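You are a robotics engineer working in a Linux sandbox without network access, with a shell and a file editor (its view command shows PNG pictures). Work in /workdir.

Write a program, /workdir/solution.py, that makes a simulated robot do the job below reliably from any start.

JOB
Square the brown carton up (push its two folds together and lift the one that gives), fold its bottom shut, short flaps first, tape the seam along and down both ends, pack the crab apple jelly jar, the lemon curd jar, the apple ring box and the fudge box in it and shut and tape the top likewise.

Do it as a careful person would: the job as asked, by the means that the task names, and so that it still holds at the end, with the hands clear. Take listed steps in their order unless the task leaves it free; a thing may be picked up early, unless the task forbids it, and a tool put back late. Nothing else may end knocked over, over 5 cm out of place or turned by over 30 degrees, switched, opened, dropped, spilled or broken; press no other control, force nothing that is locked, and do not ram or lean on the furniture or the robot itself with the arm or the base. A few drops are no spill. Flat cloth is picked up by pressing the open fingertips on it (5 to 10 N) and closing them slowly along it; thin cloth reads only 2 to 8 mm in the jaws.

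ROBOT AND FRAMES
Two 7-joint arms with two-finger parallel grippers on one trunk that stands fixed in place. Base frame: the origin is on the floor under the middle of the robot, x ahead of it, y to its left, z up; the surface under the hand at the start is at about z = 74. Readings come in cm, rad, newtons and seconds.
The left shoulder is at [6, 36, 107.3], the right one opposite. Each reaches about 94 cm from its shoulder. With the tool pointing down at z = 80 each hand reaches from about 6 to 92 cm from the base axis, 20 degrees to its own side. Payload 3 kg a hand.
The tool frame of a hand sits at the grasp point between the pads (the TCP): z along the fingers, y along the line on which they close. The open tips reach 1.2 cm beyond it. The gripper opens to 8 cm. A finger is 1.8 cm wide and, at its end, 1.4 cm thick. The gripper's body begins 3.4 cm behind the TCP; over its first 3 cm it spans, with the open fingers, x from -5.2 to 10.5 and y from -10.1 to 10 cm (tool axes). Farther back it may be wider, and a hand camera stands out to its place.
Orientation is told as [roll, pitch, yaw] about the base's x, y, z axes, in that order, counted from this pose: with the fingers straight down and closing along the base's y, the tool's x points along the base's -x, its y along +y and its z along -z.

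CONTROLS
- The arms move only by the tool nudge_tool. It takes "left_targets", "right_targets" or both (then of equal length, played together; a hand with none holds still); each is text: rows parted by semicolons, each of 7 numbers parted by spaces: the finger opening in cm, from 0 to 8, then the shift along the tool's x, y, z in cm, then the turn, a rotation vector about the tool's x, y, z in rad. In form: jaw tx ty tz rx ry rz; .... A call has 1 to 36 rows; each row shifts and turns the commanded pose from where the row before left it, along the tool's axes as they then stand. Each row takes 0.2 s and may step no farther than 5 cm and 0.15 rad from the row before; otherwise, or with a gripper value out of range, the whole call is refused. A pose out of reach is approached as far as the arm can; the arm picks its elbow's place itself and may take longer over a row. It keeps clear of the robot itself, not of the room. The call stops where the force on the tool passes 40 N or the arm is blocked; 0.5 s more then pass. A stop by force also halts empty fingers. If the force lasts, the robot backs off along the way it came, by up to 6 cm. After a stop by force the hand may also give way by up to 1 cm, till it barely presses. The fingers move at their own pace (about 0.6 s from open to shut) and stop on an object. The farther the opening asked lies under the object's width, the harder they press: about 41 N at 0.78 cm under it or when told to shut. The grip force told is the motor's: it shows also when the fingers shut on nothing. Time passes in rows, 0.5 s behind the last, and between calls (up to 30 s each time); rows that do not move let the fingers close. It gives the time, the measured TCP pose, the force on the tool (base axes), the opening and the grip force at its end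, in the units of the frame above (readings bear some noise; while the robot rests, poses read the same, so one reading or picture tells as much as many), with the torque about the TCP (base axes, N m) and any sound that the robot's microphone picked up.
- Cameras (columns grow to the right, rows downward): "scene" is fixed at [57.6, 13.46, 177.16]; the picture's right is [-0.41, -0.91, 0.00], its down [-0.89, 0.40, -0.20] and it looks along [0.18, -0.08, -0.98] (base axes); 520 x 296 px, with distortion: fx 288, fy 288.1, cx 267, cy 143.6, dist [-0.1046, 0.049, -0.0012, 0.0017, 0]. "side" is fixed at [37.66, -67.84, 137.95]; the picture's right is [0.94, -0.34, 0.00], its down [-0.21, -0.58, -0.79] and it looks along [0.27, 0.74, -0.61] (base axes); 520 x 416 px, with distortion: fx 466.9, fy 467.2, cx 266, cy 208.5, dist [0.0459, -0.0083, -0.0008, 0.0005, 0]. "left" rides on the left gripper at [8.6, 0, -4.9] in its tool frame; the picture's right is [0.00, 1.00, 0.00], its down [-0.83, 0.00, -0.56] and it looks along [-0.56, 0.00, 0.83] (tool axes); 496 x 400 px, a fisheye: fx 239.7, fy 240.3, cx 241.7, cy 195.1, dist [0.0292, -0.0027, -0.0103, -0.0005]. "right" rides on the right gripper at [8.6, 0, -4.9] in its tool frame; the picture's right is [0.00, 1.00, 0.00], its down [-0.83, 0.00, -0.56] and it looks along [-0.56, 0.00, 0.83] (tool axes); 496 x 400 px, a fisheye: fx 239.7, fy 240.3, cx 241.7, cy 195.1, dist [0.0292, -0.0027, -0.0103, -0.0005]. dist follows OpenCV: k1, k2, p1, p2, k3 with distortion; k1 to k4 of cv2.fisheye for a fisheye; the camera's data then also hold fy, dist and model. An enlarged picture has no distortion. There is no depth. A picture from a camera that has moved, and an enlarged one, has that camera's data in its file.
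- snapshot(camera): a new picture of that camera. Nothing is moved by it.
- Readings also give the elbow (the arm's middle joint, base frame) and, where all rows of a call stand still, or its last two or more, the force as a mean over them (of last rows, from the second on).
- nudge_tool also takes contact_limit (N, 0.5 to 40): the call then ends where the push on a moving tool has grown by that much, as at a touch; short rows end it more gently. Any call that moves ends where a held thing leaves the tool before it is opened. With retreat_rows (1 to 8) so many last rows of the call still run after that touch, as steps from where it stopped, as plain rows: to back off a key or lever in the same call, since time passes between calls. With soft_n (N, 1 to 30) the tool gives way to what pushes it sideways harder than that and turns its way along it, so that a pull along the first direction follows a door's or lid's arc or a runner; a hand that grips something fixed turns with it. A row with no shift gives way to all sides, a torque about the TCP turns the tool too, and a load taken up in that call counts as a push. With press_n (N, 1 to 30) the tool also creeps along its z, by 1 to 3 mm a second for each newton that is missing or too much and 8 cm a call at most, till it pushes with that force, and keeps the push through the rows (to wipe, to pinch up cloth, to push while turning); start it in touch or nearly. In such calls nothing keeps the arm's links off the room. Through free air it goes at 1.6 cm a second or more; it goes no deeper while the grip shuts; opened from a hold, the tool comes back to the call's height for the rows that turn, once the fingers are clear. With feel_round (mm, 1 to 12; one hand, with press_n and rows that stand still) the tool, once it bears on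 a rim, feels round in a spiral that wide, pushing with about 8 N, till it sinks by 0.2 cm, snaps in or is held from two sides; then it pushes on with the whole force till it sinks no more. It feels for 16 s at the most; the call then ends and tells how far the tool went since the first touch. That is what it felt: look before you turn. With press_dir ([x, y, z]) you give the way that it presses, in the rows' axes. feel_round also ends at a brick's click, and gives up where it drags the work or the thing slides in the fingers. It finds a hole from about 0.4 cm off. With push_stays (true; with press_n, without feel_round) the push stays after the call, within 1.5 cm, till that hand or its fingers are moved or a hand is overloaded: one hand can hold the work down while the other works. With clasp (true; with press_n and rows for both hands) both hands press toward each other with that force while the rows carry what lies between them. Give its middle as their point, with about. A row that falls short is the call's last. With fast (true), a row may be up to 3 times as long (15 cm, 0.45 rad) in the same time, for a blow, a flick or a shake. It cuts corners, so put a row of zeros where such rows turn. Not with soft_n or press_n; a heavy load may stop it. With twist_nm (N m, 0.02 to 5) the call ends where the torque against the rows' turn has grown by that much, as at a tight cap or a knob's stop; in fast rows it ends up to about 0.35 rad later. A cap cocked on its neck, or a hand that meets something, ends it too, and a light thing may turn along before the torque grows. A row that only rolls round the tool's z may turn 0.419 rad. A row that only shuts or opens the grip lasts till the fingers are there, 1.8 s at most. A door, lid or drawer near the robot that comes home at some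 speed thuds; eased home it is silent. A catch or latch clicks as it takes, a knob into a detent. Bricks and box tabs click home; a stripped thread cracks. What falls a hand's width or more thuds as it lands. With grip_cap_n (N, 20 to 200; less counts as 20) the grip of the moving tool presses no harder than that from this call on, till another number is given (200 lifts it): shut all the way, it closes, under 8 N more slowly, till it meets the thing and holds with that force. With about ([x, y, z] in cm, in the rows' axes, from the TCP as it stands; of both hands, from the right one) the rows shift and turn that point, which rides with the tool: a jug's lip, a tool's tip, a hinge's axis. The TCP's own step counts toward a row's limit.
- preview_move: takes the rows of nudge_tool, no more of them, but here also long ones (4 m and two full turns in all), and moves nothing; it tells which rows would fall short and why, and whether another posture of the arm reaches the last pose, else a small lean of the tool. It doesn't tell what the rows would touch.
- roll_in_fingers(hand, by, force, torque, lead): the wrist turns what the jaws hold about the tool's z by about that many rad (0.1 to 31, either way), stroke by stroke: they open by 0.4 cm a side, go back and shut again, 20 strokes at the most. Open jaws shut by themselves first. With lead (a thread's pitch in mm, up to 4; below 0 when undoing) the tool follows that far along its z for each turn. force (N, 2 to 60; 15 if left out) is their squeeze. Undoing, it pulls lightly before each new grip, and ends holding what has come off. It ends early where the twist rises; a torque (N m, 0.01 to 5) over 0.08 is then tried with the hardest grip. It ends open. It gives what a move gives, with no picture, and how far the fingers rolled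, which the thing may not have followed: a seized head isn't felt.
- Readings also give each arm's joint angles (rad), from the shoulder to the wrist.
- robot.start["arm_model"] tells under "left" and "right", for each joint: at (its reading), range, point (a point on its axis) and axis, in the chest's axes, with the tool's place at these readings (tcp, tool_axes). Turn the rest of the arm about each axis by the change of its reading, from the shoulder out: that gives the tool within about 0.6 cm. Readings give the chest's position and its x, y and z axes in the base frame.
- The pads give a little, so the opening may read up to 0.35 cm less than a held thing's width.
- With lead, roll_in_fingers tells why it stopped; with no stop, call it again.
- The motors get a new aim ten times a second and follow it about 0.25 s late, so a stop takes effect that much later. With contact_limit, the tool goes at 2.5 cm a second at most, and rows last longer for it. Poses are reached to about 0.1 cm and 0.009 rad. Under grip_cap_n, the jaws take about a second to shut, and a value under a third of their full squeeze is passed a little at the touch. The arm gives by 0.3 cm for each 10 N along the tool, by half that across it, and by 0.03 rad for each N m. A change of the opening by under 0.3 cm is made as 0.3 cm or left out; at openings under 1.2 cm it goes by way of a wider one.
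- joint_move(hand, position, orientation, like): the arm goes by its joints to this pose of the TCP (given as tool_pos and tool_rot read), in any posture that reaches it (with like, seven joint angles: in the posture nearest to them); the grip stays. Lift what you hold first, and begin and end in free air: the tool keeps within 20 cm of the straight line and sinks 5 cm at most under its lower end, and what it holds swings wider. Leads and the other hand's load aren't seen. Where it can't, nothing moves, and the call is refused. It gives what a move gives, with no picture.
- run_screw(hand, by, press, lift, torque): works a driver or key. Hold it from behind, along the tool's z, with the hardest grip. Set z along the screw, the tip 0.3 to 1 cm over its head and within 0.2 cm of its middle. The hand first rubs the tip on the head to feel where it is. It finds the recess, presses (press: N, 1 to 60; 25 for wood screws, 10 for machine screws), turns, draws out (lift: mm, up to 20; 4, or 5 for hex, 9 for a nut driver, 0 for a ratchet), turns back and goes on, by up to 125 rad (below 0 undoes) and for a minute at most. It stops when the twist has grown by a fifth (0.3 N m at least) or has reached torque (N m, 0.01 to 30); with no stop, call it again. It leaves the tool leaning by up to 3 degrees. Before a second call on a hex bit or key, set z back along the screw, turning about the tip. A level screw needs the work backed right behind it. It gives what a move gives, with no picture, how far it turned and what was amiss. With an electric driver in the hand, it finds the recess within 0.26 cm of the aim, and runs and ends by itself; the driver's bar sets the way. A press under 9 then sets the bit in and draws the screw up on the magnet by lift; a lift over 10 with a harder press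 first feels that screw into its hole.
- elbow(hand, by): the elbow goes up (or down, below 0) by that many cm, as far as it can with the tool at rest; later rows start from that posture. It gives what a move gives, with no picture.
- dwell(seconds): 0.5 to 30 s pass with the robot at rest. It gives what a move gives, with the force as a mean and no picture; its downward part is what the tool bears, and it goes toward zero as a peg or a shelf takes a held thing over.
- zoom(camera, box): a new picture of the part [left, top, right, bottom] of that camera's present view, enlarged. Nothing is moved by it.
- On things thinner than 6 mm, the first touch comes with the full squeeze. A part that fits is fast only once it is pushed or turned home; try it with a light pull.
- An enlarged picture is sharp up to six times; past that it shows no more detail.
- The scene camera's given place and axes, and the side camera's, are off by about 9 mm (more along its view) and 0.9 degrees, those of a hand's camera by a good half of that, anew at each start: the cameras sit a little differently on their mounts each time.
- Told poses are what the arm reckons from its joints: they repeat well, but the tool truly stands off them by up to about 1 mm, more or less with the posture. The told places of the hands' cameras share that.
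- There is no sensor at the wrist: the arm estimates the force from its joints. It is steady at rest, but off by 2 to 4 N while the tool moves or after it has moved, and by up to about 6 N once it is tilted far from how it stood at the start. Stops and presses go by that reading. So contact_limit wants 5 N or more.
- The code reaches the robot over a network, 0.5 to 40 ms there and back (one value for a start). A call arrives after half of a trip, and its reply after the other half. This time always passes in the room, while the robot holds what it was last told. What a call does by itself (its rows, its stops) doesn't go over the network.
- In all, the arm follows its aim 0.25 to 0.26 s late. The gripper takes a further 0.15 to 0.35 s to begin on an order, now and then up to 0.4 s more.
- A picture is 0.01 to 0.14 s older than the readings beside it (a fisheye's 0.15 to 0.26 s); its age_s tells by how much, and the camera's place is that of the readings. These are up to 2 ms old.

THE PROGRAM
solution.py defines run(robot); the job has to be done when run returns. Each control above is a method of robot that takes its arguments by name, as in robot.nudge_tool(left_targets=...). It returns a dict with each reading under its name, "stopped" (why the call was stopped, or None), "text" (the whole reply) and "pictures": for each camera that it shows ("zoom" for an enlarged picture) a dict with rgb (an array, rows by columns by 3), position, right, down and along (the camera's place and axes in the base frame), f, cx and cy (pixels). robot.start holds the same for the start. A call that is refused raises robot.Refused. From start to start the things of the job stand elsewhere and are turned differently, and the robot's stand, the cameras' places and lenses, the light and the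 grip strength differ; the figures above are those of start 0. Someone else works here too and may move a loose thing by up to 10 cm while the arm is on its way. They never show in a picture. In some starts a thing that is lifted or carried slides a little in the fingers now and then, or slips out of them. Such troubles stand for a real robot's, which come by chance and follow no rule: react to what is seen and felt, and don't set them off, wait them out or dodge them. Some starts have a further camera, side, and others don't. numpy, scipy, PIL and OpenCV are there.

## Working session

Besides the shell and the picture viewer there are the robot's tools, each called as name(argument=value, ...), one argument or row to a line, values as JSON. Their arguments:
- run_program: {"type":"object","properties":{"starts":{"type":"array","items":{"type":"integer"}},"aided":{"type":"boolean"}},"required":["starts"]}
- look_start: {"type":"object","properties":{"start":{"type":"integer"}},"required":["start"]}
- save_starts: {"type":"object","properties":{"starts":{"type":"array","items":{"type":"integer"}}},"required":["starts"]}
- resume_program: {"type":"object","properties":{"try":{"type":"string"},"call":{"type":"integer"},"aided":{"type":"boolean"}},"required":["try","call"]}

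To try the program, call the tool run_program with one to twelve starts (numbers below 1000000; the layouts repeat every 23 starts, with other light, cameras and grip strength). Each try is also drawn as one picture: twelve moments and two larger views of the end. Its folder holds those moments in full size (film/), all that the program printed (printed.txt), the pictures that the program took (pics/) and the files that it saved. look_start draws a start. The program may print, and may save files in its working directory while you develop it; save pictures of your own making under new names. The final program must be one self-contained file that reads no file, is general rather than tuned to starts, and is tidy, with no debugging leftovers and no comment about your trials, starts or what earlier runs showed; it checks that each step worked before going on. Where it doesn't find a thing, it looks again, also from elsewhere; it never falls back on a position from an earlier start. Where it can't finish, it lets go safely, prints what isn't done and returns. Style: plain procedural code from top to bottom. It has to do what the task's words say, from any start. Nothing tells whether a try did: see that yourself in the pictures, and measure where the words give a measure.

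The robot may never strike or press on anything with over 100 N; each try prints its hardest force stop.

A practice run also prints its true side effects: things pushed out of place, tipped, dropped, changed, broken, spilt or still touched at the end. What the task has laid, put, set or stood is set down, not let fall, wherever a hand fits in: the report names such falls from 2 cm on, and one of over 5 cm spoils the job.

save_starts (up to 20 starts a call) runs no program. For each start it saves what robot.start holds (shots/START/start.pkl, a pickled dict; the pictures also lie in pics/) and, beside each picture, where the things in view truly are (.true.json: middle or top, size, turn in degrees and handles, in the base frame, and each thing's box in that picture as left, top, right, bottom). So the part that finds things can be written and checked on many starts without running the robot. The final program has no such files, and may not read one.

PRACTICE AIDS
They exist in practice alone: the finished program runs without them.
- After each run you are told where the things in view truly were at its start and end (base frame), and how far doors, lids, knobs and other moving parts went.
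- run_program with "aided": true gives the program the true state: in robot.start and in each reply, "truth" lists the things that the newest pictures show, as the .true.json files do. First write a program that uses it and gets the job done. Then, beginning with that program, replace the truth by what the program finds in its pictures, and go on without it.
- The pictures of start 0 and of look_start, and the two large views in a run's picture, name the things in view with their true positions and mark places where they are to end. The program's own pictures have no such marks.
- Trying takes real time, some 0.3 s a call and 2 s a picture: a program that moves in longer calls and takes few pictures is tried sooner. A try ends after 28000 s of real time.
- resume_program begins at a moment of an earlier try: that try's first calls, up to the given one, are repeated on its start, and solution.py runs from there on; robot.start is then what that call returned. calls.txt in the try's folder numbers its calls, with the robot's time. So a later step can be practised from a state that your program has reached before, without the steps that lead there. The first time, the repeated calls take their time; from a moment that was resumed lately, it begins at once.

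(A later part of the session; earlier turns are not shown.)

run_program(
  starts=[135,136,137,138,139,140,141,142,143,144,145,146],
  aided=true,
)

```text
start 135: the program ran to its end; ended at 1106 s after 481 calls; force stops 0; side effects: none; picture: runs/080_start135/film.png
truly, at the start (base frame, cm): crab apple jelly jar middle [60.5, 26.0, 77.1], turned -101.0 degrees; brown carton inside top [60.6, 7.8, 81.8], turned -92.0 degrees; lemon curd jar middle [68.3, -21.3, 77.1], turned 118.0 degrees; apple ring box middle [81.8, 26.7, 77.0], turned -143.0 degrees; fudge box middle [79.1, -28.1, 76.0], turned -11.0 degrees; brown carton right wall middle [64.4, -10.3, 74.4], turned to 2.0 degrees (shut 90.0, open 0.0); brown carton back wall middle [64.5, -7.3, 75.1], turned to 178.0 degrees (shut 90.0, open 0.0); brown carton right bottom flap middle [56.1, -10.1, 74.4], turned to -0.0 degrees (shut 90.0, open 0.0); brown carton back bottom flap middle [55.8, -7.1, 75.1], turned to 0.0 degrees (shut 90.0, open 0.0); brown carton back top flap middle [73.1, -7.5, 75.1], turned to 0.0 degrees (shut 90.0, open 0.0); brown carton left bottom flap middle [56.7, 10.9, 74.8], turned to 0.0 degrees (shut 90.0, open 0.0); brown carton front bottom flap middle [56.2, 7.9, 74.2], turned to 0.0 degrees (shut 90.0, open 0.0); brown carton left wall middle [64.9, 10.7, 74.8], turned to 2.0 degrees (shut 90.0, open 0.0); brown carton front top flap middle [73.5, 7.4, 74.2], turned to 0.0 degrees (shut 90.0, open 0.0); brown carton left top flap middle [73.2, 10.5, 74.8], turned to 0.0 degrees (shut 90.0, open 0.0)
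truly, at the end (base frame, cm): brown carton middle [73.3, -6.8, 79.0], turned -141.0 degrees; brown carton inside top [68.4, -0.9, 74.8], turned -141.0 degrees; lemon curd jar middle [69.2, 5.4, 77.2], turned -141.0 degrees; fudge box middle [62.2, -2.1, 76.7], turned 129.0 degrees; brown carton right top flap middle [62.8, -5.4, 83.4], turned to 89.7 degrees (shut 90.0, open 0.0); brown carton right wall middle [59.9, -7.9, 79.0], turned to 87.5 degrees (shut 90.0, open 0.0); brown carton back top flap middle [65.5, 1.7, 83.8], turned to 89.9 degrees (shut 90.0, open 0.0); brown carton front top flap middle [70.9, -3.9, 83.8], turned to 90.0 degrees (shut 90.0, open 0.0); brown carton back wall middle [63.1, 4.6, 79.0], turned to 92.5 degrees (shut 90.0, open 0.0); brown carton left top flap middle [73.6, 3.1, 83.4], turned to 89.7 degrees (shut 90.0, open 0.0); brown carton right bottom flap middle [62.8, -5.4, 74.5], turned to 89.7 degrees (shut 90.0, open 0.0); brown carton left wall middle [76.4, 5.7, 79.0], turned to 87.5 degrees (shut 90.0, open 0.0); red tape gun middle [82.8, 41.5, 76.9], turned -1.0 degrees; brown carton back bottom flap middle [65.5, 1.7, 74.2], turned to 90.0 degrees (shut 90.0, open 0.0); brown carton front bottom flap middle [70.9, -3.9, 74.2], turned to 90.0 degrees (shut 90.0, open 0.0)
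truly, parts that move: brown carton right wall turns from 90 (shut) to 0 (open) degrees: 2 at the start, 2 to 135 on the way, 87.5 at the end; brown carton back wall turns from 90 (shut) to 0 (open) degrees: 178 at the start, 45 to 178 on the way, 92.5 at the end; brown carton right bottom flap turns from 90 (shut) to 0 (open) degrees: -0 at the start, -0 to 117.4 on the way, 89.7 at the end; brown carton back bottom flap turns from 90 (shut) to 0 (open) degrees: 0 at the start, -1.5 to 90.3 on the way, 90 at the end; brown carton back top flap turns from 90 (shut) to 0 (open) degrees: 0 at the start, -126.6 to 90.3 on the way, 89.9 at the end; brown carton left bottom flap turns from 90 (shut) to 0 (open) degrees: 0 at the start, 0 to 114.3 on the way, 89.7 at the end; brown carton front bottom flap turns from 90 (shut) to 0 (open) degrees: 0 at the start, -0.8 to 90.3 on the way, 90 at the end; brown carton left wall turns from 90 (shut) to 0 (open) degrees: 2 at the start, 2 to 135 on the way, 87.5 at the end
t29 Trouble: stopped in row 2 (left hand): the held thing left the tool; the commanded pose is
t684 Trouble: stopped in row 6 (right hand): the held thing left the tool; the commanded pose i
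t1106 The carton is packed and taped.

start 136: the program ran to its end; ended at 1032 s after 436 calls; force stops 0; side effects: none; picture: runs/080_start136/film.png
truly, at the start (base frame, cm): crab apple jelly jar middle [62.6, 26.8, 77.1], turned -55.0 degrees; brown carton inside top [66.0, 7.0, 81.8], turned -95.0 degrees; lemon curd jar middle [72.3, -21.7, 77.1], turned -8.0 degrees; apple ring box middle [72.0, 23.1, 77.0], turned 6.0 degrees; fudge box middle [85.0, -29.5, 76.0], turned 177.0 degrees; brown carton right bottom flap middle [60.5, -10.6, 74.4], turned to -0.0 degrees (shut 90.0, open 0.0); brown carton back bottom flap middle [60.4, -7.6, 75.1], turned to 0.0 degrees (shut 90.0, open 0.0); brown carton left bottom flap middle [62.3, 10.3, 74.8], turned to 0.0 degrees (shut 90.0, open 0.0); brown carton right wall middle [68.7, -11.4, 74.4], turned to 2.0 degrees (shut 90.0, open 0.0); brown carton back wall middle [69.0, -8.3, 75.1], turned to 178.0 degrees (shut 90.0, open 0.0); brown carton front bottom flap middle [61.6, 7.3, 74.2], turned to 0.0 degrees (shut 90.0, open 0.0); red tape gun middle [71.9, 43.2, 76.9], turned -4.0 degrees; brown carton left wall middle [70.5, 9.6, 74.8], turned to 2.0 degrees (shut 90.0, open 0.0); brown carton right top flap middle [76.9, -12.0, 74.4], turned to -0.0 degrees (shut 90.0, open 0.0); brown carton back top flap middle [77.6, -9.1, 75.1], turned to 0.0 degrees (shut 90.0, open 0.0)
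truly, at the end (base frame, cm): brown carton middle [72.8, -6.4, 79.0], turned -140.0 degrees; crab apple jelly jar middle [66.1, -7.2, 77.8], turned -76.0 degrees; brown carton inside top [67.9, -0.5, 74.8], turned -140.0 degrees; lemon curd jar middle [69.0, 5.2, 77.8], turned 108.0 degrees; apple ring box middle [72.9, 0.3, 77.7], turned -50.0 degrees; fudge box middle [62.3, -1.8, 76.7], turned -51.0 degrees; brown carton right top flap middle [62.3, -5.0, 83.4], turned to 89.8 degrees (shut 90.0, open 0.0); brown carton right wall middle [59.4, -7.5, 79.0], turned to 87.5 degrees (shut 90.0, open 0.0); brown carton back top flap middle [65.0, 2.0, 83.8], turned to 90.1 degrees (shut 90.0, open 0.0); red tape gun middle [71.8, 43.5, 76.9], turned -2.0 degrees; brown carton front top flap middle [70.4, -3.5, 83.8], turned to 90.1 degrees (shut 90.0, open 0.0); brown carton back wall middle [62.5, 5.0, 79.0], turned to 92.5 degrees (shut 90.0, open 0.0); brown carton left top flap middle [73.1, 3.5, 83.4], turned to 89.8 degrees (shut 90.0, open 0.0); brown carton right bottom flap middle [62.3, -5.0, 74.5], turned to 89.7 degrees (shut 90.0, open 0.0); brown carton left wall middle [75.9, 6.1, 79.0], turned to 87.5 degrees (shut 90.0, open 0.0); brown carton back bottom flap middle [65.0, 2.0, 74.2], turned to 90.0 degrees (shut 90.0, open 0.0)
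truly, parts that move: brown carton right bottom flap turns from 90 (shut) to 0 (open) degrees: -0 at the start, -0 to 116.4 on the way, 89.7 at the end; brown carton back bottom flap turns from 90 (shut) to 0 (open) degrees: 0 at the start, -1.5 to 90.3 on the way, 90 at the end; brown carton left bottom flap turns from 90 (shut) to 0 (open) degrees: 0 at the start, 0 to 115 on the way, 89.7 at the end; brown carton right wall turns from 90 (shut) to 0 (open) degrees: 2 at the start, 2 to 135 on the way, 87.5 at the end; brown carton back wall turns from 90 (shut) to 0 (open) degrees: 178 at the start, 45 to 178 on the way, 92.5 at the end; brown carton front bottom flap turns from 90 (shut) to 0 (open) degrees: 0 at the start, -2.9 to 90.3 on the way, 90 at the end; brown carton left wall turns from 90 (shut) to 0 (open) degrees: 2 at the start, 2 to 135 on the way, 87.5 at the end; brown carton right top flap turns from 90 (shut) to 0 (open) degrees: -0 at the start, -124.5 to 103.4 on the way, 89.8 at the end
t1032 The carton is packed and taped.

start 137: the program ran to its end; ended at 997 s after 418 calls; force stops 0; side effects: none; picture: runs/080_start137/film.png
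truly, at the start (base frame, cm): brown carton middle [72.7, 14.1, 74.2], turned -99.0 degrees; crab apple jelly jar middle [57.2, 34.7, 77.1], turned 160.0 degrees; brown carton inside top [68.6, 14.8, 81.8], turned -99.0 degrees; lemon curd jar middle [72.6, -26.6, 77.1], turned 94.0 degrees; apple ring box middle [82.2, 33.9, 77.0], turned -105.0 degrees; fudge box middle [71.4, -16.0, 76.0], turned 156.0 degrees; brown carton back bottom flap middle [61.8, 0.7, 75.1], turned to 0.0 degrees (shut 90.0, open 0.0); brown carton back wall middle [70.4, -0.7, 75.1], turned to 178.0 degrees (shut 90.0, open 0.0); brown carton back top flap middle [78.9, -2.1, 75.1], turned to 0.0 degrees (shut 90.0, open 0.0); brown carton left bottom flap middle [65.1, 18.4, 74.8], turned to 0.0 degrees (shut 90.0, open 0.0); brown carton front bottom flap middle [64.2, 15.5, 74.2], turned to 0.0 degrees (shut 90.0, open 0.0); brown carton left wall middle [73.2, 17.1, 74.8], turned to 2.0 degrees (shut 90.0, open 0.0); red tape gun middle [79.1, 50.7, 76.9], turned 8.0 degrees
truly, at the end (base frame, cm): brown carton middle [73.8, -6.1, 79.0], turned -139.0 degrees; crab apple jelly jar middle [67.3, -6.9, 77.8], turned 133.0 degrees; brown carton inside top [68.8, -0.3, 74.8], turned -139.0 degrees; lemon curd jar middle [69.3, 5.6, 77.8], turned -149.0 degrees; apple ring box middle [73.9, 0.3, 77.7], turned 131.0 degrees; fudge box middle [62.9, -1.7, 76.7], turned -49.0 degrees; brown carton right top flap middle [63.2, -4.9, 83.4], turned to 89.9 degrees (shut 90.0, open 0.0); brown carton right wall middle [60.5, -7.6, 79.0], turned to 87.5 degrees (shut 90.0, open 0.0); brown carton back top flap middle [65.7, 2.2, 83.8], turned to 90.2 degrees (shut 90.0, open 0.0); brown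 carton back wall middle [63.2, 5.0, 79.0], turned to 92.5 degrees (shut 90.0, open 0.0); brown carton front top flap middle [71.3, -3.2, 83.8], turned to 90.2 degrees (shut 90.0, open 0.0); brown carton left top flap middle [73.8, 3.9, 83.4], turned to 89.9 degrees (shut 90.0, open 0.0); brown carton left wall middle [76.6, 6.5, 79.0], turned to 87.5 degrees (shut 90.0, open 0.0); brown carton back bottom flap middle [65.7, 2.2, 74.2], turned to 90.0 degrees (shut 90.0, open 0.0); brown carton front bottom flap middle [71.3, -3.2, 74.2], turned to 90.0 degrees (shut 90.0, open 0.0); red tape gun middle [79.1, 50.8, 76.9], turned 10.0 degrees
truly, parts that move: brown carton back bottom flap turns from 90 (shut) to 0 (open) degrees: 0 at the start, -1.5 to 90.3 on the way, 90 at the end; brown carton back wall turns from 90 (shut) to 0 (open) degrees: 178 at the start, 45 to 178 on the way, 92.5 at the end; brown carton back top flap turns from 90 (shut) to 0 (open) degrees: 0 at the start, -126.5 to 90.3 on the way, 90.2 at the end; brown carton left bottom flap turns from 90 (shut) to 0 (open) degrees: 0 at the start, 0 to 114.6 on the way, 89.7 at the end; brown carton front bottom flap turns from 90 (shut) to 0 (open) degrees: 0 at the start, -2.1 to 90.3 on the way, 90 at the end; brown carton left wall turns from 90 (shut) to 0 (open) degrees: 2 at the start, 2 to 135 on the way, 87.5 at the end; brown carton left top flap turns from 90 (shut) to 0 (open) degrees: 0 at the start, -122.7 to 103.6 on the way, 89.9 at the end; brown carton front top flap turns from 90 (shut) to 0 (open) degrees: 0 at the start, -124.7 to 90.3 on the way, 90.2 at the end
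t997 The carton is packed and taped.

start 138: the program ran to its end; ended at 997 s after 420 calls; force stops 0; side effects: none; picture: runs/080_start138/film.png
truly, at the start (base frame, cm): brown carton middle [73.0, 12.5, 74.2], turned -90.0 degrees; crab apple jelly jar middle [55.9, 22.4, 77.1], turned -130.0 degrees; brown carton inside top [68.8, 12.5, 81.8], turned -90.0 degrees; lemon curd jar middle [70.3, -16.9, 77.1], turned 107.0 degrees; apple ring box middle [77.2, 29.0, 77.0], turned 180.0 degrees; fudge box middle [67.6, -27.2, 76.0], turned -27.0 degrees; red tape gun middle [72.9, 43.8, 76.9], turned 0.0 degrees; brown carton left bottom flap middle [64.8, 15.5, 74.8], turned to 0.0 degrees (shut 90.0, open 0.0); brown carton front bottom flap middle [64.4, 12.5, 74.2], turned to 0.0 degrees (shut 90.0, open 0.0); brown carton left wall middle [73.0, 15.5, 74.8], turned to 2.0 degrees (shut 90.0, open 0.0); brown carton back bottom flap middle [64.4, -2.5, 75.1], turned to 0.0 degrees (shut 90.0, open 0.0); brown carton left top flap middle [81.2, 15.5, 74.8], turned to 0.0 degrees (shut 90.0, open 0.0); brown carton back wall middle [73.0, -2.5, 75.1], turned to 178.0 degrees (shut 90.0, open 0.0); brown carton front top flap middle [81.6, 12.5, 74.2], turned to 0.0 degrees (shut 90.0, open 0.0)
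truly, at the end (base frame, cm): brown carton middle [73.5, -6.2, 79.0], turned -140.0 degrees; brown carton inside top [68.6, -0.3, 74.8], turned -140.0 degrees; lemon curd jar middle [69.3, 5.6, 77.8], turned -149.0 degrees; apple ring box middle [73.7, 0.2, 77.7], turned 130.0 degrees; fudge box middle [62.6, -1.5, 76.7], turned 130.0 degrees; brown carton right top flap middle [63.0, -4.8, 83.4], turned to 89.7 degrees (shut 90.0, open 0.0); brown carton right wall middle [60.1, -7.4, 79.0], turned to 87.5 degrees (shut 90.0, open 0.0); brown carton back top flap middle [65.6, 2.2, 83.8], turned to 89.9 degrees (shut 90.0, open 0.0); brown carton back wall middle [63.2, 5.2, 79.0], turned to 92.5 degrees (shut 90.0, open 0.0); red tape gun middle [73.1, 43.7, 76.9], turned 1.0 degrees; brown carton front top flap middle [71.1, -3.3, 83.8], turned to 89.9 degrees (shut 90.0, open 0.0); brown carton left top flap middle [73.7, 3.8, 83.4], turned to 89.7 degrees (shut 90.0, open 0.0); brown carton left wall middle [76.5, 6.4, 79.0], turned to 87.5 degrees (shut 90.0, open 0.0); brown carton back bottom flap middle [65.6, 2.2, 74.2], turned to 90.0 degrees (shut 90.0, open 0.0); brown carton front bottom flap middle [71.1, -3.3, 74.2], turned to 90.0 degrees (shut 90.0, open 0.0); brown carton left bottom flap middle [73.7, 3.8, 74.5], turned to 89.7 degrees (shut 90.0, open 0.0)
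truly, parts that move: brown carton left bottom flap turns from 90 (shut) to 0 (open) degrees: 0 at the start, 0 to 113.4 on the way, 89.7 at the end; brown carton front bottom flap turns from 90 (shut) to 0 (open) degrees: 0 at the start, -1.2 to 90.3 on the way, 90 at the end; brown carton left wall turns from 90 (shut) to 0 (open) degrees: 2 at the start, 2 to 135 on the way, 87.5 at the end; brown carton back bottom flap turns from 90 (shut) to 0 (open) degrees: 0 at the start, -1.5 to 90.3 on the way, 90 at the end; brown carton left top flap turns from 90 (shut) to 0 (open) degrees: 0 at the start, -124.6 to 102.5 on the way, 89.7 at the end; brown carton back wall turns from 90 (shut) to 0 (open) degrees: 178 at the start, 45 to 178 on the way, 92.5 at the end; brown carton front top flap turns from 90 (shut) to 0 (open) degrees: 0 at the start, -124.5 to 90.3 on the way, 89.9 at the end; brown carton right bottom flap turns from 90 (shut) to 0 (open) degrees: -0 at the start, -0 to 114.5 on the way, 89.7 at the end
t997 The carton is packed and taped.

start 139: the program ran to its end; ended at 1069 s after 455 calls; force stops 0; side effects: none; picture: runs/080_start139/film.png
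truly, at the start (base frame, cm): brown carton middle [70.0, 3.7, 74.2], turned -77.0 degrees; crab apple jelly jar middle [73.1, 24.5, 77.1], turned -38.0 degrees; brown carton inside top [65.9, 2.7, 81.8], turned -77.0 degrees; lemon curd jar middle [84.3, -23.4, 77.1], turned 99.0 degrees; apple ring box middle [90.6, 13.6, 77.0], turned -57.0 degrees; fudge box middle [76.0, -29.7, 76.0], turned -94.0 degrees; brown carton left bottom flap middle [61.2, 4.7, 74.8], turned to 0.0 degrees (shut 90.0, open 0.0); brown carton left wall middle [69.3, 6.6, 74.8], turned to 2.0 degrees (shut 90.0, open 0.0); brown carton front bottom flap middle [61.6, 1.7, 74.2], turned to 0.0 degrees (shut 90.0, open 0.0)
truly, at the end (base frame, cm): brown carton middle [73.5, -6.0, 79.0], turned -138.0 degrees; crab apple jelly jar middle [67.0, -7.1, 77.8], turned -9.0 degrees; brown carton inside top [68.4, -0.2, 74.8], turned -138.0 degrees; lemon curd jar middle [69.0, 5.6, 77.8], turned -136.0 degrees; apple ring box middle [73.5, 0.4, 77.7], turned -48.0 degrees; fudge box middle [62.4, -1.6, 76.7], turned -49.0 degrees; brown carton right top flap middle [63.0, -4.9, 83.4], turned to 89.7 degrees (shut 90.0, open 0.0); brown carton right wall middle [60.2, -7.5, 79.0], turned to 87.5 degrees (shut 90.0, open 0.0); brown carton back top flap middle [65.4, 2.2, 83.8], turned to 89.9 degrees (shut 90.0, open 0.0); brown carton back wall middle [62.9, 5.1, 79.0], turned to 92.5 degrees (shut 90.0, open 0.0); brown carton front top flap middle [71.0, -3.1, 83.8], turned to 90.0 degrees (shut 90.0, open 0.0); brown carton left top flap middle [73.4, 4.0, 83.4], turned to 89.7 degrees (shut 90.0, open 0.0); brown carton right bottom flap middle [63.0, -4.9, 74.5], turned to 89.7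 degrees (shut 90.0, open 0.0); brown carton left wall middle [76.2, 6.7, 79.0], turned to 87.5 degrees (shut 90.0, open 0.0); brown carton back bottom flap middle [65.4, 2.2, 74.2], turned to 90.0 degrees (shut 90.0, open 0.0); red tape gun middle [84.6, 40.5, 76.9], turned 7.0 degrees
truly, parts that move: brown carton left bottom flap turns from 90 (shut) to 0 (open) degrees: 0 at the start, 0 to 113.8 on the way, 89.7 at the end; brown carton left wall turns from 90 (shut) to 0 (open) degrees: 2 at the start, 2 to 135 on the way, 87.5 at the end; brown carton front bottom flap turns from 90 (shut) to 0 (open) degrees: 0 at the start, -1.2 to 90.3 on the way, 90 at the end; brown carton right bottom flap turns from 90 (shut) to 0 (open) degrees: -0 at the start, -0 to 117.5 on the way, 89.7 at the end; brown carton back bottom flap turns from 90 (shut) to 0 (open) degrees: 0 at the start, -1.5 to 90.3 on the way, 90 at the end; brown carton back wall turns from 90 (shut) to 0 (open) degrees: 178 at the start, 45 to 178 on the way, 92.5 at the end; brown carton left top flap turns from 90 (shut) to 0 (open) degrees: 0 at the start, -123.7 to 102.5 on the way, 89.7 at the end; brown carton back top flap turns from 90 (shut) to 0 (open) degrees: 0 at the start, -126.3 to 90.2 on the way, 89.9 at the end
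t32 Trouble: stopped in row 7 (left hand): the held thing left the tool; the commanded pose is
t1069 The carton is packed and taped.

start 140: the program ran to its end; ended at 988 s after 402 calls; force stops 0; side effects: none; picture: runs/080_start140/film.png
truly, at the start (base frame, cm): brown carton middle [68.2, 1.3, 74.2], turned -89.0 degrees; crab apple jelly jar middle [66.5, 19.1, 77.1], turned 17.0 degrees; brown carton inside top [64.0, 1.2, 81.8], turned -89.0 degrees; lemon curd jar middle [60.1, -30.5, 77.1], turned 2.0 degrees; apple ring box middle [80.1, 22.2, 77.0], turned 148.0 degrees; fudge box middle [68.5, -36.3, 76.0], turned -151.0 degrees; brown carton left bottom flap middle [59.9, 4.2, 74.8], turned to 0.0 degrees (shut 90.0, open 0.0); brown carton back bottom flap middle [59.8, -13.9, 75.1], turned to 0.0 degrees (shut 90.0, open 0.0); brown carton front bottom flap middle [59.6, 1.1, 74.2], turned to 0.0 degrees (shut 90.0, open 0.0); brown carton left wall middle [68.1, 4.3, 74.8], turned to 2.0 degrees (shut 90.0, open 0.0); brown carton back wall middle [68.4, -13.7, 75.1], turned to 178.0 degrees (shut 90.0, open 0.0); red tape gun middle [72.2, 37.7, 76.9], turned -1.0 degrees; brown carton left top flap middle [76.4, 4.4, 74.8], turned to 0.0 degrees (shut 90.0, open 0.0); brown carton back top flap middle [77.0, -13.6, 75.1], turned to 0.0 degrees (shut 90.0, open 0.0); brown carton front top flap middle [76.8, 1.4, 74.2], turned to 0.0 degrees (shut 90.0, open 0.0)
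truly, at the end (base frame, cm): brown carton middle [63.5, 5.5, 86.4], turned -144.0 degrees; crab apple jelly jar middle [67.2, 53.0, 77.1], turned 52.0 degrees; brown carton inside top [68.0, -0.7, 90.6], turned -144.0 degrees; lemon curd jar middle [60.9, -50.1, 77.1], turned -14.0 degrees; apple ring box middle [79.0, 53.9, 77.0], turned 180.0 degrees; fudge box middle [73.8, -50.0, 76.0], turned 180.0 degrees; brown carton right bottom flap middle [62.2, -5.1, 90.8], turned to 89.8 degrees (shut 90.0, open 0.0); brown carton right wall middle [59.0, -7.2, 86.4], turned to 87.5 degrees (shut 90.0, open 0.0); brown carton back bottom flap middle [69.7, -4.3, 91.2], turned to 90.1 degrees (shut 90.0, open 0.0); brown carton front bottom flap middle [65.7, 2.4, 91.2], turned to 90.0 degrees (shut 90.0, open 0.0); brown carton back wall middle [71.9, -7.4, 86.4], turned to 92.5 degrees (shut 90.0, open 0.0); brown carton left bottom flap middle [73.2, 3.2, 90.8], turned to 89.8 degrees (shut 90.0, open 0.0); brown carton right top flap middle [59.0, -7.1, 78.2], turned to 0.0 degrees (shut 90.0, open 0.0); red tape gun middle [74.0, 38.9, 76.9], turned 4.0 degrees; brown carton left wall middle [76.4, 5.3, 86.4], turned to 87.5 degrees (shut 90.0, open 0.0); brown carton front top flap middle [63.6, 5.4, 77.8], turned to 1.5 degrees (shut 90.0, open 0.0)
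truly, parts that move: brown carton left bottom flap turns from 90 (shut) to 0 (open) degrees: 0 at the start, 0 to 113.3 on the way, 89.8 at the end; brown carton back bottom flap turns from 90 (shut) to 0 (open) degrees: 0 at the start, -1.5 to 90.3 on the way, 90.1 at the end; brown carton front bottom flap turns from 90 (shut) to 0 (open) degrees: 0 at the start, -2.2 to 90.3 on the way, 90 at the end; brown carton left wall turns from 90 (shut) to 0 (open) degrees: 2 at the start, 2 to 135 on the way, 87.5 at the end; brown carton back wall turns from 90 (shut) to 0 (open) degrees: 178 at the start, 45 to 178 on the way, 92.5 at the end; brown carton left top flap turns from 90 (shut) to 0 (open) degrees: 0 at the start, 0 to 0 on the way, 0 at the end; brown carton back top flap turns from 90 (shut) to 0 (open) degrees: 0 at the start, -1.2 to 1.7 on the way, 0.4 at the end; brown carton front top flap turns from 90 (shut) to 0 (open) degrees: 0 at the start, 0 to 4.5 on the way, 1.5 at the end
t942 Trouble: stopped in row 7 (right hand): the arm was blocked (hand on something outside); t
t978 Stopped: the tape does not run along the seam and down both ends.
t988 Not done: tape its bottom, pack the crab apple jelly jar, pack the lemon curd jar, pack th

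start 141: the program ran to its end; ended at 1062 s after 454 calls; force stops 0; side effects: none; picture: runs/080_start141/film.png
truly, at the start (base frame, cm): brown carton middle [69.4, 0.6, 74.2], turned -80.0 degrees; crab apple jelly jar middle [64.4, 20.7, 77.1], turned -54.0 degrees; brown carton inside top [65.2, -0.1, 81.8], turned -80.0 degrees; lemon curd jar middle [57.2, -19.0, 77.1], turned -113.0 degrees; apple ring box middle [90.8, 7.8, 77.0], turned -140.0 degrees; fudge box middle [77.3, -34.1, 76.0], turned 75.0 degrees; brown carton back bottom flap middle [63.3, -15.6, 75.1], turned to 0.0 degrees (shut 90.0, open 0.0); brown carton right bottom flap middle [64.2, -18.5, 74.4], turned to -0.0 degrees (shut 90.0, open 0.0); brown carton back wall middle [71.8, -14.2, 75.1], turned to 178.0 degrees (shut 90.0, open 0.0); brown carton right wall middle [72.3, -17.2, 74.4], turned to 2.0 degrees (shut 90.0, open 0.0); brown carton front bottom flap middle [60.8, -0.8, 74.2], turned to 0.0 degrees (shut 90.0, open 0.0); brown carton left wall middle [68.9, 3.6, 74.8], turned to 2.0 degrees (shut 90.0, open 0.0); brown carton left bottom flap middle [60.7, 2.2, 74.8], turned to 0.0 degrees (shut 90.0, open 0.0); brown carton left top flap middle [77.0, 4.9, 74.8], turned to 0.0 degrees (shut 90.0, open 0.0); brown carton back top flap middle [80.4, -12.8, 75.1], turned to 0.0 degrees (shut 90.0, open 0.0); brown carton right top flap middle [80.5, -15.8, 74.4], turned to -0.0 degrees (shut 90.0, open 0.0)
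truly, at the end (base frame, cm): brown carton middle [72.8, -7.0, 79.0], turned -142.0 degrees; crab apple jelly jar middle [66.2, -7.4, 77.8], turned -65.0 degrees; brown carton inside top [68.0, -1.0, 74.8], turned -142.0 degrees; lemon curd jar middle [68.6, 5.2, 77.8], turned -8.0 degrees; apple ring box middle [73.2, -0.4, 77.7], turned 129.0 degrees; fudge box middle [62.0, -2.1, 76.7], turned 128.0 degrees; brown carton right top flap middle [62.3, -5.3, 83.4], turned to 89.7 degrees (shut 90.0, open 0.0); brown carton right wall middle [59.4, -7.8, 79.0], turned to 87.5 degrees (shut 90.0, open 0.0); brown carton front top flap middle [70.4, -4.0, 83.8], turned to 90.0 degrees (shut 90.0, open 0.0); brown carton back top flap middle [65.1, 1.7, 83.8], turned to 89.9 degrees (shut 90.0, open 0.0); red tape gun middle [76.3, 36.4, 76.9], turned 0.0 degrees; brown carton back wall middle [62.7, 4.6, 79.0], turned to 92.5 degrees (shut 90.0, open 0.0); brown carton left top flap middle [73.2, 3.0, 83.4], turned to 89.7 degrees (shut 90.0, open 0.0); brown carton right bottom flap middle [62.3, -5.3, 74.5], turned to 89.7 degrees (shut 90.0, open 0.0); brown carton left wall middle [76.1, 5.5, 79.0], turned to 87.5 degrees (shut 90.0, open 0.0); brown carton front bottom flap middle [70.4, -4.0, 74.2], turned to 90.0 degrees (shut 90.0, open 0.0)
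truly, parts that move: brown carton back bottom flap turns from 90 (shut) to 0 (open) degrees: 0 at the start, -1.5 to 90.3 on the way, 90 at the end; brown carton right bottom flap turns from 90 (shut) to 0 (open) degrees: -0 at the start, -0 to 115.8 on the way, 89.7 at the end; brown carton back wall turns from 90 (shut) to 0 (open) degrees: 178 at the start, 45 to 178 on the way, 92.5 at the end; brown carton right wall turns from 90 (shut) to 0 (open) degrees: 2 at the start, 2 to 135 on the way, 87.5 at the end; brown carton front bottom flap turns from 90 (shut) to 0 (open) degrees: 0 at the start, -2.3 to 90.3 on the way, 90 at the end; brown carton left wall turns from 90 (shut) to 0 (open) degrees: 2 at the start, 2 to 135 on the way, 87.5 at the end; brown carton left bottom flap turns from 90 (shut) to 0 (open) degrees: 0 at the start, 0 to 113.8 on the way, 89.7 at the end; brown carton left top flap turns from 90 (shut) to 0 (open) degrees: 0 at the start, -123.2 to 103 on the way, 89.7 at the end
t52 Trouble: the crab apple jelly jar is not between the fingers
t1062 The carton is packed and taped.

start 142: the program ran to its end; ended at 1018 s after 432 calls; force stops 0; side effects: none; picture: runs/080_start142/film.png
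truly, at the start (base frame, cm): brown carton middle [73.0, 7.5, 74.2], turned -90.0 degrees; crab apple jelly jar middle [62.3, 26.0, 77.1], turned -99.0 degrees; brown carton inside top [68.8, 7.5, 81.8], turned -90.0 degrees; lemon curd jar middle [77.6, -30.7, 77.1], turned 172.0 degrees; apple ring box middle [74.1, 24.9, 77.0], turned 61.0 degrees; fudge box middle [72.2, -22.8, 76.0], turned 150.0 degrees; brown carton left bottom flap middle [64.8, 10.5, 74.8], turned to 0.0 degrees (shut 90.0, open 0.0); red tape gun middle [72.9, 38.8, 76.9], turned 0.0 degrees; brown carton left wall middle [73.0, 10.5, 74.8], turned to 2.0 degrees (shut 90.0, open 0.0); brown carton front bottom flap middle [64.4, 7.5, 74.2], turned to 0.0 degrees (shut 90.0, open 0.0); brown carton right bottom flap middle [64.8, -10.5, 74.4], turned to -0.0 degrees (shut 90.0, open 0.0); brown carton back bottom flap middle [64.4, -7.5, 75.1], turned to 0.0 degrees (shut 90.0, open 0.0); brown carton left top flap middle [81.2, 10.5, 74.8], turned to 0.0 degrees (shut 90.0, open 0.0); brown carton front top flap middle [81.6, 7.5, 74.2], turned to 0.0 degrees (shut 90.0, open 0.0); brown carton back wall middle [73.0, -7.5, 75.1], turned to 178.0 degrees (shut 90.0, open 0.0); brown carton back top flap middle [81.6, -7.5, 75.1], turned to 0.0 degrees (shut 90.0, open 0.0)
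truly, at the end (base frame, cm): brown carton middle [73.7, -6.8, 79.0], turned -142.0 degrees; crab apple jelly jar middle [66.8, -7.2, 77.8], turned -116.0 degrees; brown carton inside top [69.0, -0.8, 74.8], turned -142.0 degrees; lemon curd jar middle [69.6, 5.1, 77.8], turned -70.0 degrees; apple ring box middle [73.7, 0.0, 77.7], turned -52.0 degrees; fudge box middle [63.1, -1.9, 76.7], turned -52.0 degrees; brown carton right top flap middle [63.2, -5.1, 83.4], turned to 89.7 degrees (shut 90.0, open 0.0); brown carton right wall middle [60.3, -7.6, 79.0], turned to 87.5 degrees (shut 90.0, open 0.0); red tape gun middle [73.2, 39.2, 76.9], turned 1.0 degrees; brown carton back top flap middle [66.1, 1.8, 83.8], turned to 89.9 degrees (shut 90.0, open 0.0); brown carton front top flap middle [71.3, -3.8, 83.8], turned to 90.0 degrees (shut 90.0, open 0.0); brown carton back wall middle [63.7, 4.8, 79.0], turned to 92.5 degrees (shut 90.0, open 0.0); brown carton left top flap middle [74.2, 3.1, 83.4], turned to 89.7 degrees (shut 90.0, open 0.0); brown carton left wall middle [77.1, 5.6, 79.0], turned to 87.5 degrees (shut 90.0, open 0.0); brown carton back bottom flap middle [66.1, 1.8, 74.2], turned to 90.0 degrees (shut 90.0, open 0.0); brown carton front bottom flap middle [71.3, -3.8, 74.2], turned to 90.0 degrees (shut 90.0, open 0.0)
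truly, parts that move: brown carton left bottom flap turns from 90 (shut) to 0 (open) degrees: 0 at the start, 0 to 113.2 on the way, 89.7 at the end; brown carton left wall turns from 90 (shut) to 0 (open) degrees: 2 at the start, 2 to 135 on the way, 87.5 at the end; brown carton front bottom flap turns from 90 (shut) to 0 (open) degrees: 0 at the start, -0.8 to 90.3 on the way, 90 at the end; brown carton right bottom flap turns from 90 (shut) to 0 (open) degrees: -0 at the start, -0 to 118.1 on the way, 89.7 at the end; brown carton back bottom flap turns from 90 (shut) to 0 (open) degrees: 0 at the start, -1.5 to 90.3 on the way, 90 at the end; brown carton left top flap turns from 90 (shut) to 0 (open) degrees: 0 at the start, -125.4 to 101.3 on the way, 89.7 at the end; brown carton front top flap turns from 90 (shut) to 0 (open) degrees: 0 at the start, -124.5 to 90.3 on the way, 90 at the end; brown carton back wall turns from 90 (shut) to 0 (open) degrees: 178 at the start, 45 to 178 on the way, 92.5 at the end
t1018 The carton is packed and taped.

start 143: the program ran to its end; ended at 1052 s after 463 calls; force stops 0; side effects: none; picture: runs/080_start143/film.png
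truly, at the start (base frame, cm): crab apple jelly jar middle [57.1, 5.3, 77.1], turned -129.0 degrees; brown carton inside top [68.8, -3.7, 81.8], turned -102.0 degrees; lemon curd jar middle [59.4, -34.0, 77.1], turned -142.0 degrees; apple ring box middle [69.9, 14.6, 77.0], turned -57.0 degrees; fudge box middle [67.7, -44.7, 76.0], turned 44.0 degrees; brown carton back bottom flap middle [61.2, -17.4, 75.1], turned to 0.0 degrees (shut 90.0, open 0.0); brown carton left bottom flap middle [65.5, 0.1, 74.8], turned to 0.0 degrees (shut 90.0, open 0.0); brown carton back wall middle [69.7, -19.2, 75.1], turned to 178.0 degrees (shut 90.0, open 0.0); brown carton front bottom flap middle [64.4, -2.8, 74.2], turned to 0.0 degrees (shut 90.0, open 0.0); brown carton left wall middle [73.5, -1.7, 74.8], turned to 2.0 degrees (shut 90.0, open 0.0); brown carton back top flap middle [78.1, -21.1, 75.1], turned to 0.0 degrees (shut 90.0, open 0.0); red tape gun middle [79.5, 31.5, 76.9], turned 15.0 degrees; brown carton left top flap middle [81.6, -3.4, 74.8], turned to 0.0 degrees (shut 90.0, open 0.0); brown carton front top flap middle [81.3, -6.5, 74.2], turned to 0.0 degrees (shut 90.0, open 0.0)
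truly, at the end (base frame, cm): brown carton middle [74.4, -7.3, 79.0], turned -140.0 degrees; crab apple jelly jar middle [67.6, -8.1, 77.8], turned -112.0 degrees; brown carton inside top [69.4, -1.4, 74.8], turned -140.0 degrees; lemon curd jar middle [70.0, 4.3, 77.8], turned -17.0 degrees; apple ring box middle [74.6, -0.9, 77.7], turned -50.0 degrees; fudge box middle [63.5, -2.8, 76.7], turned 130.0 degrees; brown carton right top flap middle [63.8, -5.9, 83.4], turned to 89.7 degrees (shut 90.0, open 0.0); brown carton right wall middle [61.0, -8.5, 79.0], turned to 87.5 degrees (shut 90.0, open 0.0); brown carton front top flap middle [71.9, -4.4, 83.8], turned to 90.0 degrees (shut 90.0, open 0.0); brown carton back top flap middle [66.4, 1.1, 83.8], turned to 89.9 degrees (shut 90.0, open 0.0); brown carton back wall middle [64.0, 4.0, 79.0], turned to 92.5 degrees (shut 90.0, open 0.0); red tape gun middle [79.7, 31.6, 76.9], turned 18.0 degrees; brown carton left top flap middle [74.5, 2.7, 83.4], turned to 89.7 degrees (shut 90.0, open 0.0); brown carton left wall middle [77.3, 5.3, 79.0], turned to 87.5 degrees (shut 90.0, open 0.0); brown carton front bottom flap middle [71.9, -4.4, 74.2], turned to 90.0 degrees (shut 90.0, open 0.0); brown carton back bottom flap middle [66.4, 1.1, 74.2], turned to 90.0 degrees (shut 90.0, open 0.0)
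truly, parts that move: brown carton back bottom flap turns from 90 (shut) to 0 (open) degrees: 0 at the start, -1.5 to 90.3 on the way, 90 at the end; brown carton left bottom flap turns from 90 (shut) to 0 (open) degrees: 0 at the start, 0 to 112.8 on the way, 89.7 at the end; brown carton back wall turns from 90 (shut) to 0 (open) degrees: 178 at the start, 45 to 178 on the way, 92.5 at the end; brown carton front bottom flap turns from 90 (shut) to 0 (open) degrees: 0 at the start, -1.2 to 90.3 on the way, 90 at the end; brown carton left wall turns from 90 (shut) to 0 (open) degrees: 2 at the start, 2 to 135 on the way, 87.5 at the end; brown carton back top flap turns from 90 (shut) to 0 (open) degrees: 0 at the start, -123.7 to 90.3 on the way, 89.9 at the end; brown carton left top flap turns from 90 (shut) to 0 (open) degrees: 0 at the start, -124.6 to 102 on the way, 89.7 at the end; brown carton front top flap turns from 90 (shut) to 0 (open) degrees: 0 at the start, -129.4 to 90.3 on the way, 90 at the end
t72 Trouble: stopped in row 9 (right hand): the held thing left the tool; the commanded pose i
t1052 The carton is packed and taped.

start 144: the program ran to its end; ended at 1031 s after 434 calls; force stops 0; side effects: none; picture: runs/080_start144/film.png
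truly, at the start (base frame, cm): crab apple jelly jar middle [53.3, 22.6, 77.1], turned -68.0 degrees; brown carton inside top [69.0, 16.4, 81.8], turned -83.0 degrees; lemon curd jar middle [61.5, -12.8, 77.1], turned -172.0 degrees; apple ring box middle [65.3, 38.0, 77.0], turned 84.0 degrees; fudge box middle [72.8, -14.9, 76.0], turned -88.0 degrees; brown carton right bottom flap middle [67.0, -1.9, 74.4], turned to -0.0 degrees (shut 90.0, open 0.0); brown carton back bottom flap middle [66.3, 1.0, 75.1], turned to 0.0 degrees (shut 90.0, open 0.0); brown carton right wall middle [75.2, -1.0, 74.4], turned to 2.0 degrees (shut 90.0, open 0.0); brown carton back wall middle [74.9, 2.0, 75.1], turned to 178.0 degrees (shut 90.0, open 0.0); brown carton left bottom flap middle [64.6, 18.9, 74.8], turned to 0.0 degrees (shut 90.0, open 0.0); brown carton front bottom flap middle [64.6, 15.9, 74.2], turned to 0.0 degrees (shut 90.0, open 0.0); brown carton right top flap middle [83.4, 0.0, 74.4], turned to -0.0 degrees (shut 90.0, open 0.0); brown carton back top flap middle [83.4, 3.0, 75.1], turned to 0.0 degrees (shut 90.0, open 0.0); brown carton left wall middle [72.8, 19.9, 74.8], turned to 2.0 degrees (shut 90.0, open 0.0)
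truly, at the end (base frame, cm): brown carton middle [73.5, -6.6, 79.0], turned -141.0 degrees; brown carton inside top [68.7, -0.6, 74.8], turned -141.0 degrees; lemon curd jar middle [69.1, 5.5, 77.8], turned -71.0 degrees; apple ring box middle [74.1, 0.0, 77.7], turned -50.0 degrees; fudge box middle [62.6, -1.9, 76.7], turned -51.0 degrees; brown carton right top flap middle [63.0, -5.1, 83.4], turned to 89.7 degrees (shut 90.0, open 0.0); brown carton right wall middle [60.2, -7.6, 79.0], turned to 87.5 degrees (shut 90.0, open 0.0); brown carton back top flap middle [65.7, 2.0, 83.8], turned to 90.0 degrees (shut 90.0, open 0.0); brown carton back wall middle [63.3, 4.9, 79.0], turned to 92.5 degrees (shut 90.0, open 0.0); brown carton front top flap middle [71.1, -3.6, 83.8], turned to 90.0 degrees (shut 90.0, open 0.0); brown carton left top flap middle [73.8, 3.4, 83.4], turned to 89.7 degrees (shut 90.0, open 0.0); brown carton right bottom flap middle [63.0, -5.1, 74.5], turned to 89.7 degrees (shut 90.0, open 0.0); brown carton left wall middle [76.7, 6.0, 79.0], turned to 87.5 degrees (shut 90.0, open 0.0); brown carton back bottom flap middle [65.7, 2.0, 74.2], turned to 90.0 degrees (shut 90.0, open 0.0); brown carton front bottom flap middle [71.1, -3.6, 74.2], turned to 90.0 degrees (shut 90.0, open 0.0); brown carton left bottom flap middle [73.8, 3.4, 74.5], turned to 89.7 degrees (shut 90.0, open 0.0)
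truly, parts that move: brown carton right bottom flap turns from 90 (shut) to 0 (open) degrees: -0 at the start, -0 to 115.4 on the way, 89.7 at the end; brown carton back bottom flap turns from 90 (shut) to 0 (open) degrees: 0 at the start, -1.5 to 90.3 on the way, 90 at the end; brown carton right wall turns from 90 (shut) to 0 (open) degrees: 2 at the start, 2 to 135 on the way, 87.5 at the end; brown carton back wall turns from 90 (shut) to 0 (open) degrees: 178 at the start, 45 to 178 on the way, 92.5 at the end; brown carton left bottom flap turns from 90 (shut) to 0 (open) degrees: 0 at the start, 0 to 113.2 on the way, 89.7 at the end; brown carton front bottom flap turns from 90 (shut) to 0 (open) degrees: 0 at the start, -1.5 to 90.3 on the way, 90 at the end; brown carton right top flap turns from 90 (shut) to 0 (open) degrees: -0 at the start, -123.5 to 102.4 on the way, 89.7 at the end; brown carton back top flap turns from 90 (shut) to 0 (open) degrees: 0 at the start, -125.8 to 90.3 on the way, 90 at the end
t1031 The carton is packed and taped.

start 145: the program ran to its end; ended at 1042 s after 454 calls; force stops 0; side effects: none; picture: runs/080_start145/film.png
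truly, at the start (base frame, cm): crab apple jelly jar middle [59.2, 18.8, 77.1], turned -79.0 degrees; brown carton inside top [66.9, 0.3, 81.8], turned -80.0 degrees; lemon curd jar middle [84.0, -28.2, 77.1], turned 51.0 degrees; apple ring box middle [69.8, 17.9, 77.0], turned 44.0 degrees; fudge box middle [71.9, -42.3, 76.0], turned 120.0 degrees; brown carton right bottom flap middle [66.0, -18.1, 74.4], turned to -0.0 degrees (shut 90.0, open 0.0); brown carton back bottom flap middle [65.1, -15.2, 75.1], turned to 0.0 degrees (shut 90.0, open 0.0); brown carton back wall middle [73.6, -13.7, 75.1], turned to 178.0 degrees (shut 90.0, open 0.0); brown carton left bottom flap middle [62.4, 2.6, 74.8], turned to 0.0 degrees (shut 90.0, open 0.0); brown carton front bottom flap middle [62.5, -0.4, 74.2], turned to 0.0 degrees (shut 90.0, open 0.0); brown carton left wall middle [70.5, 4.0, 74.8], turned to 2.0 degrees (shut 90.0, open 0.0); brown carton back top flap middle [82.1, -12.2, 75.1], turned to 0.0 degrees (shut 90.0, open 0.0)
truly, at the end (base frame, cm): brown carton middle [73.0, -6.9, 79.0], turned -141.0 degrees; crab apple jelly jar middle [66.6, -7.7, 77.8], turned -80.0 degrees; brown carton inside top [68.2, -1.0, 74.8], turned -141.0 degrees; lemon curd jar middle [69.2, 4.7, 77.8], turned 168.0 degrees; apple ring box middle [73.7, -0.3, 77.7], turned -51.0 degrees; fudge box middle [62.3, -2.3, 76.7], turned -51.0 degrees; brown carton right top flap middle [62.5, -5.3, 83.4], turned to 89.7 degrees (shut 90.0, open 0.0); brown carton right wall middle [59.7, -7.8, 79.0], turned to 87.5 degrees (shut 90.0, open 0.0); brown carton back top flap middle [65.3, 1.6, 83.8], turned to 89.9 degrees (shut 90.0, open 0.0); brown carton front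 top flap middle [70.7, -4.0, 83.8], turned to 90.0 degrees (shut 90.0, open 0.0); brown carton back wall middle [62.9, 4.6, 79.0], turned to 92.5 degrees (shut 90.0, open 0.0); red tape gun middle [77.2, 34.8, 76.9], turned -20.0 degrees; brown carton left top flap middle [73.4, 3.0, 83.4], turned to 89.7 degrees (shut 90.0, open 0.0); brown carton left wall middle [76.3, 5.5, 79.0], turned to 87.5 degrees (shut 90.0, open 0.0); brown carton back bottom flap middle [65.3, 1.6, 74.2], turned to 90.0 degrees (shut 90.0, open 0.0); brown carton front bottom flap middle [70.7, -4.0, 74.2], turned to 90.0 degrees (shut 90.0, open 0.0)
truly, parts that move: brown carton right bottom flap turns from 90 (shut) to 0 (open) degrees: -0 at the start, -0 to 116.9 on the way, 89.7 at the end; brown carton back bottom flap turns from 90 (shut) to 0 (open) degrees: 0 at the start, -3.4 to 90.3 on the way, 90 at the end; brown carton back wall turns from 90 (shut) to 0 (open) degrees: 178 at the start, 45 to 178 on the way, 92.5 at the end; brown carton left bottom flap turns from 90 (shut) to 0 (open) degrees: 0 at the start, 0 to 114.1 on the way, 89.7 at the end; brown carton front bottom flap turns from 90 (shut) to 0 (open) degrees: 0 at the start, -0.7 to 90.3 on the way, 90 at the end; brown carton left wall turns from 90 (shut) to 0 (open) degrees: 2 at the start, 2 to 135 on the way, 87.5 at the end; brown carton back top flap turns from 90 (shut) to 0 (open) degrees: 0 at the start, -125.3 to 90.3 on the way, 89.9 at the end; brown carton left top flap turns from 90 (shut) to 0 (open) degrees: 0 at the start, -124.5 to 104.1 on the way, 89.7 at the end
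t74 Trouble: stopped in row 8 (right hand): the held thing left the tool; the commanded pose i
t1042 The carton is packed and taped.

start 146: the program ran to its end; ended at 1828 s after 804 calls; force stops 0; side effects: none; picture: runs/080_start146/film.png
truly, at the start (base frame, cm): crab apple jelly jar middle [65.0, 28.1, 77.1], turned -50.0 degrees; brown carton inside top [68.2, 6.5, 81.8], turned -89.0 degrees; lemon curd jar middle [72.6, -29.3, 77.1], turned -41.0 degrees; apple ring box middle [90.3, 26.2, 77.0], turned 1.0 degrees; fudge box middle [89.9, -23.3, 76.0], turned 60.0 degrees; brown carton left bottom flap middle [64.1, 9.5, 74.8], turned to 0.0 degrees (shut 90.0, open 0.0); brown carton front bottom flap middle [63.8, 6.5, 74.2], turned to 0.0 degrees (shut 90.0, open 0.0); brown carton back bottom flap middle [64.0, -8.5, 75.1], turned to 0.0 degrees (shut 90.0, open 0.0); brown carton right bottom flap middle [64.4, -11.5, 74.4], turned to -0.0 degrees (shut 90.0, open 0.0); brown carton left wall middle [72.3, 9.6, 74.8], turned to 2.0 degrees (shut 90.0, open 0.0); red tape gun middle [75.5, 41.2, 76.9], turned -2.0 degrees; brown carton back wall middle [72.6, -8.4, 75.1], turned to 178.0 degrees (shut 90.0, open 0.0); brown carton right wall middle [72.6, -11.4, 74.4], turned to 2.0 degrees (shut 90.0, open 0.0); brown carton left top flap middle [80.6, 9.7, 74.8], turned to 0.0 degrees (shut 90.0, open 0.0); brown carton front top flap middle [81.0, 6.7, 74.2], turned to 0.0 degrees (shut 90.0, open 0.0); brown carton back top flap middle [81.2, -8.3, 75.1], turned to 0.0 degrees (shut 90.0, open 0.0)
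truly, at the end (base frame, cm): brown carton middle [73.5, -6.3, 79.0], turned -141.0 degrees; brown carton inside top [68.7, -0.4, 74.8], turned -141.0 degrees; lemon curd jar middle [69.3, 5.6, 77.8], turned 72.0 degrees; apple ring box middle [73.6, 0.1, 77.7], turned -51.0 degrees; fudge box middle [62.5, -1.7, 76.7], turned 129.0 degrees; brown carton right top flap middle [63.0, -4.8, 83.4], turned to 89.7 degrees (shut 90.0, open 0.0); brown carton right wall middle [60.2, -7.3, 79.0], turned to 87.4 degrees (shut 90.0, open 0.0); brown carton back top flap middle [65.7, 2.2, 83.8], turned to 89.8 degrees (shut 90.0, open 0.0); brown carton back wall middle [63.3, 5.2, 79.0], turned to 92.6 degrees (shut 90.0, open 0.0); brown carton front top flap middle [71.1, -3.3, 83.8], turned to 90.0 degrees (shut 90.0, open 0.0); brown carton left top flap middle [73.8, 3.7, 83.4], turned to 89.7 degrees (shut 90.0, open 0.0); red tape gun middle [77.9, 41.6, 76.9], turned 5.0 degrees; brown carton right bottom flap middle [63.0, -4.8, 74.5], turned to 89.7 degrees (shut 90.0, open 0.0); brown carton left wall middle [76.7, 6.2, 79.0], turned to 87.4 degrees (shut 90.0, open 0.0); brown carton back bottom flap middle [65.7, 2.2, 74.2], turned to 90.0 degrees (shut 90.0, open 0.0); brown carton front bottom flap middle [71.1, -3.3, 74.2], turned to 90.0 degrees (shut 90.0, open 0.0)
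truly, parts that move: brown carton left bottom flap turns from 90 (shut) to 0 (open) degrees: 0 at the start, 0 to 113.5 on the way, 89.7 at the end; brown carton front bottom flap turns from 90 (shut) to 0 (open) degrees: 0 at the start, -0.8 to 90.3 on the way, 90 at the end; brown carton back bottom flap turns from 90 (shut) to 0 (open) degrees: 0 at the start, -2.5 to 90.3 on the way, 90 at the end; brown carton right bottom flap turns from 90 (shut) to 0 (open) degrees: -0 at the start, -0 to 116.3 on the way, 89.7 at the end; brown carton left wall turns from 90 (shut) to 0 (open) degrees: 2 at the start, 2 to 135 on the way, 87.4 at the end; brown carton back wall turns from 90 (shut) to 0 (open) degrees: 178 at the start, 45 to 178 on the way, 92.6 at the end; brown carton right wall turns from 90 (shut) to 0 (open) degrees: 2 at the start, 2 to 135 on the way, 87.4 at the end; brown carton left top flap turns from 90 (shut) to 0 (open) degrees: 0 at the start, -123.4 to 101.7 on the way, 89.7 at the end
t710 Trouble: stopped in row 5 (left hand): the held thing left the tool; the commanded pose is
t747 Trouble: a hand met something on its way
t799 Trouble: the crab apple jelly jar did not come down where it should
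t1818 Stopped: the tape does not run along the seam and down both ends.
t1828 Not done: tape its top.
```

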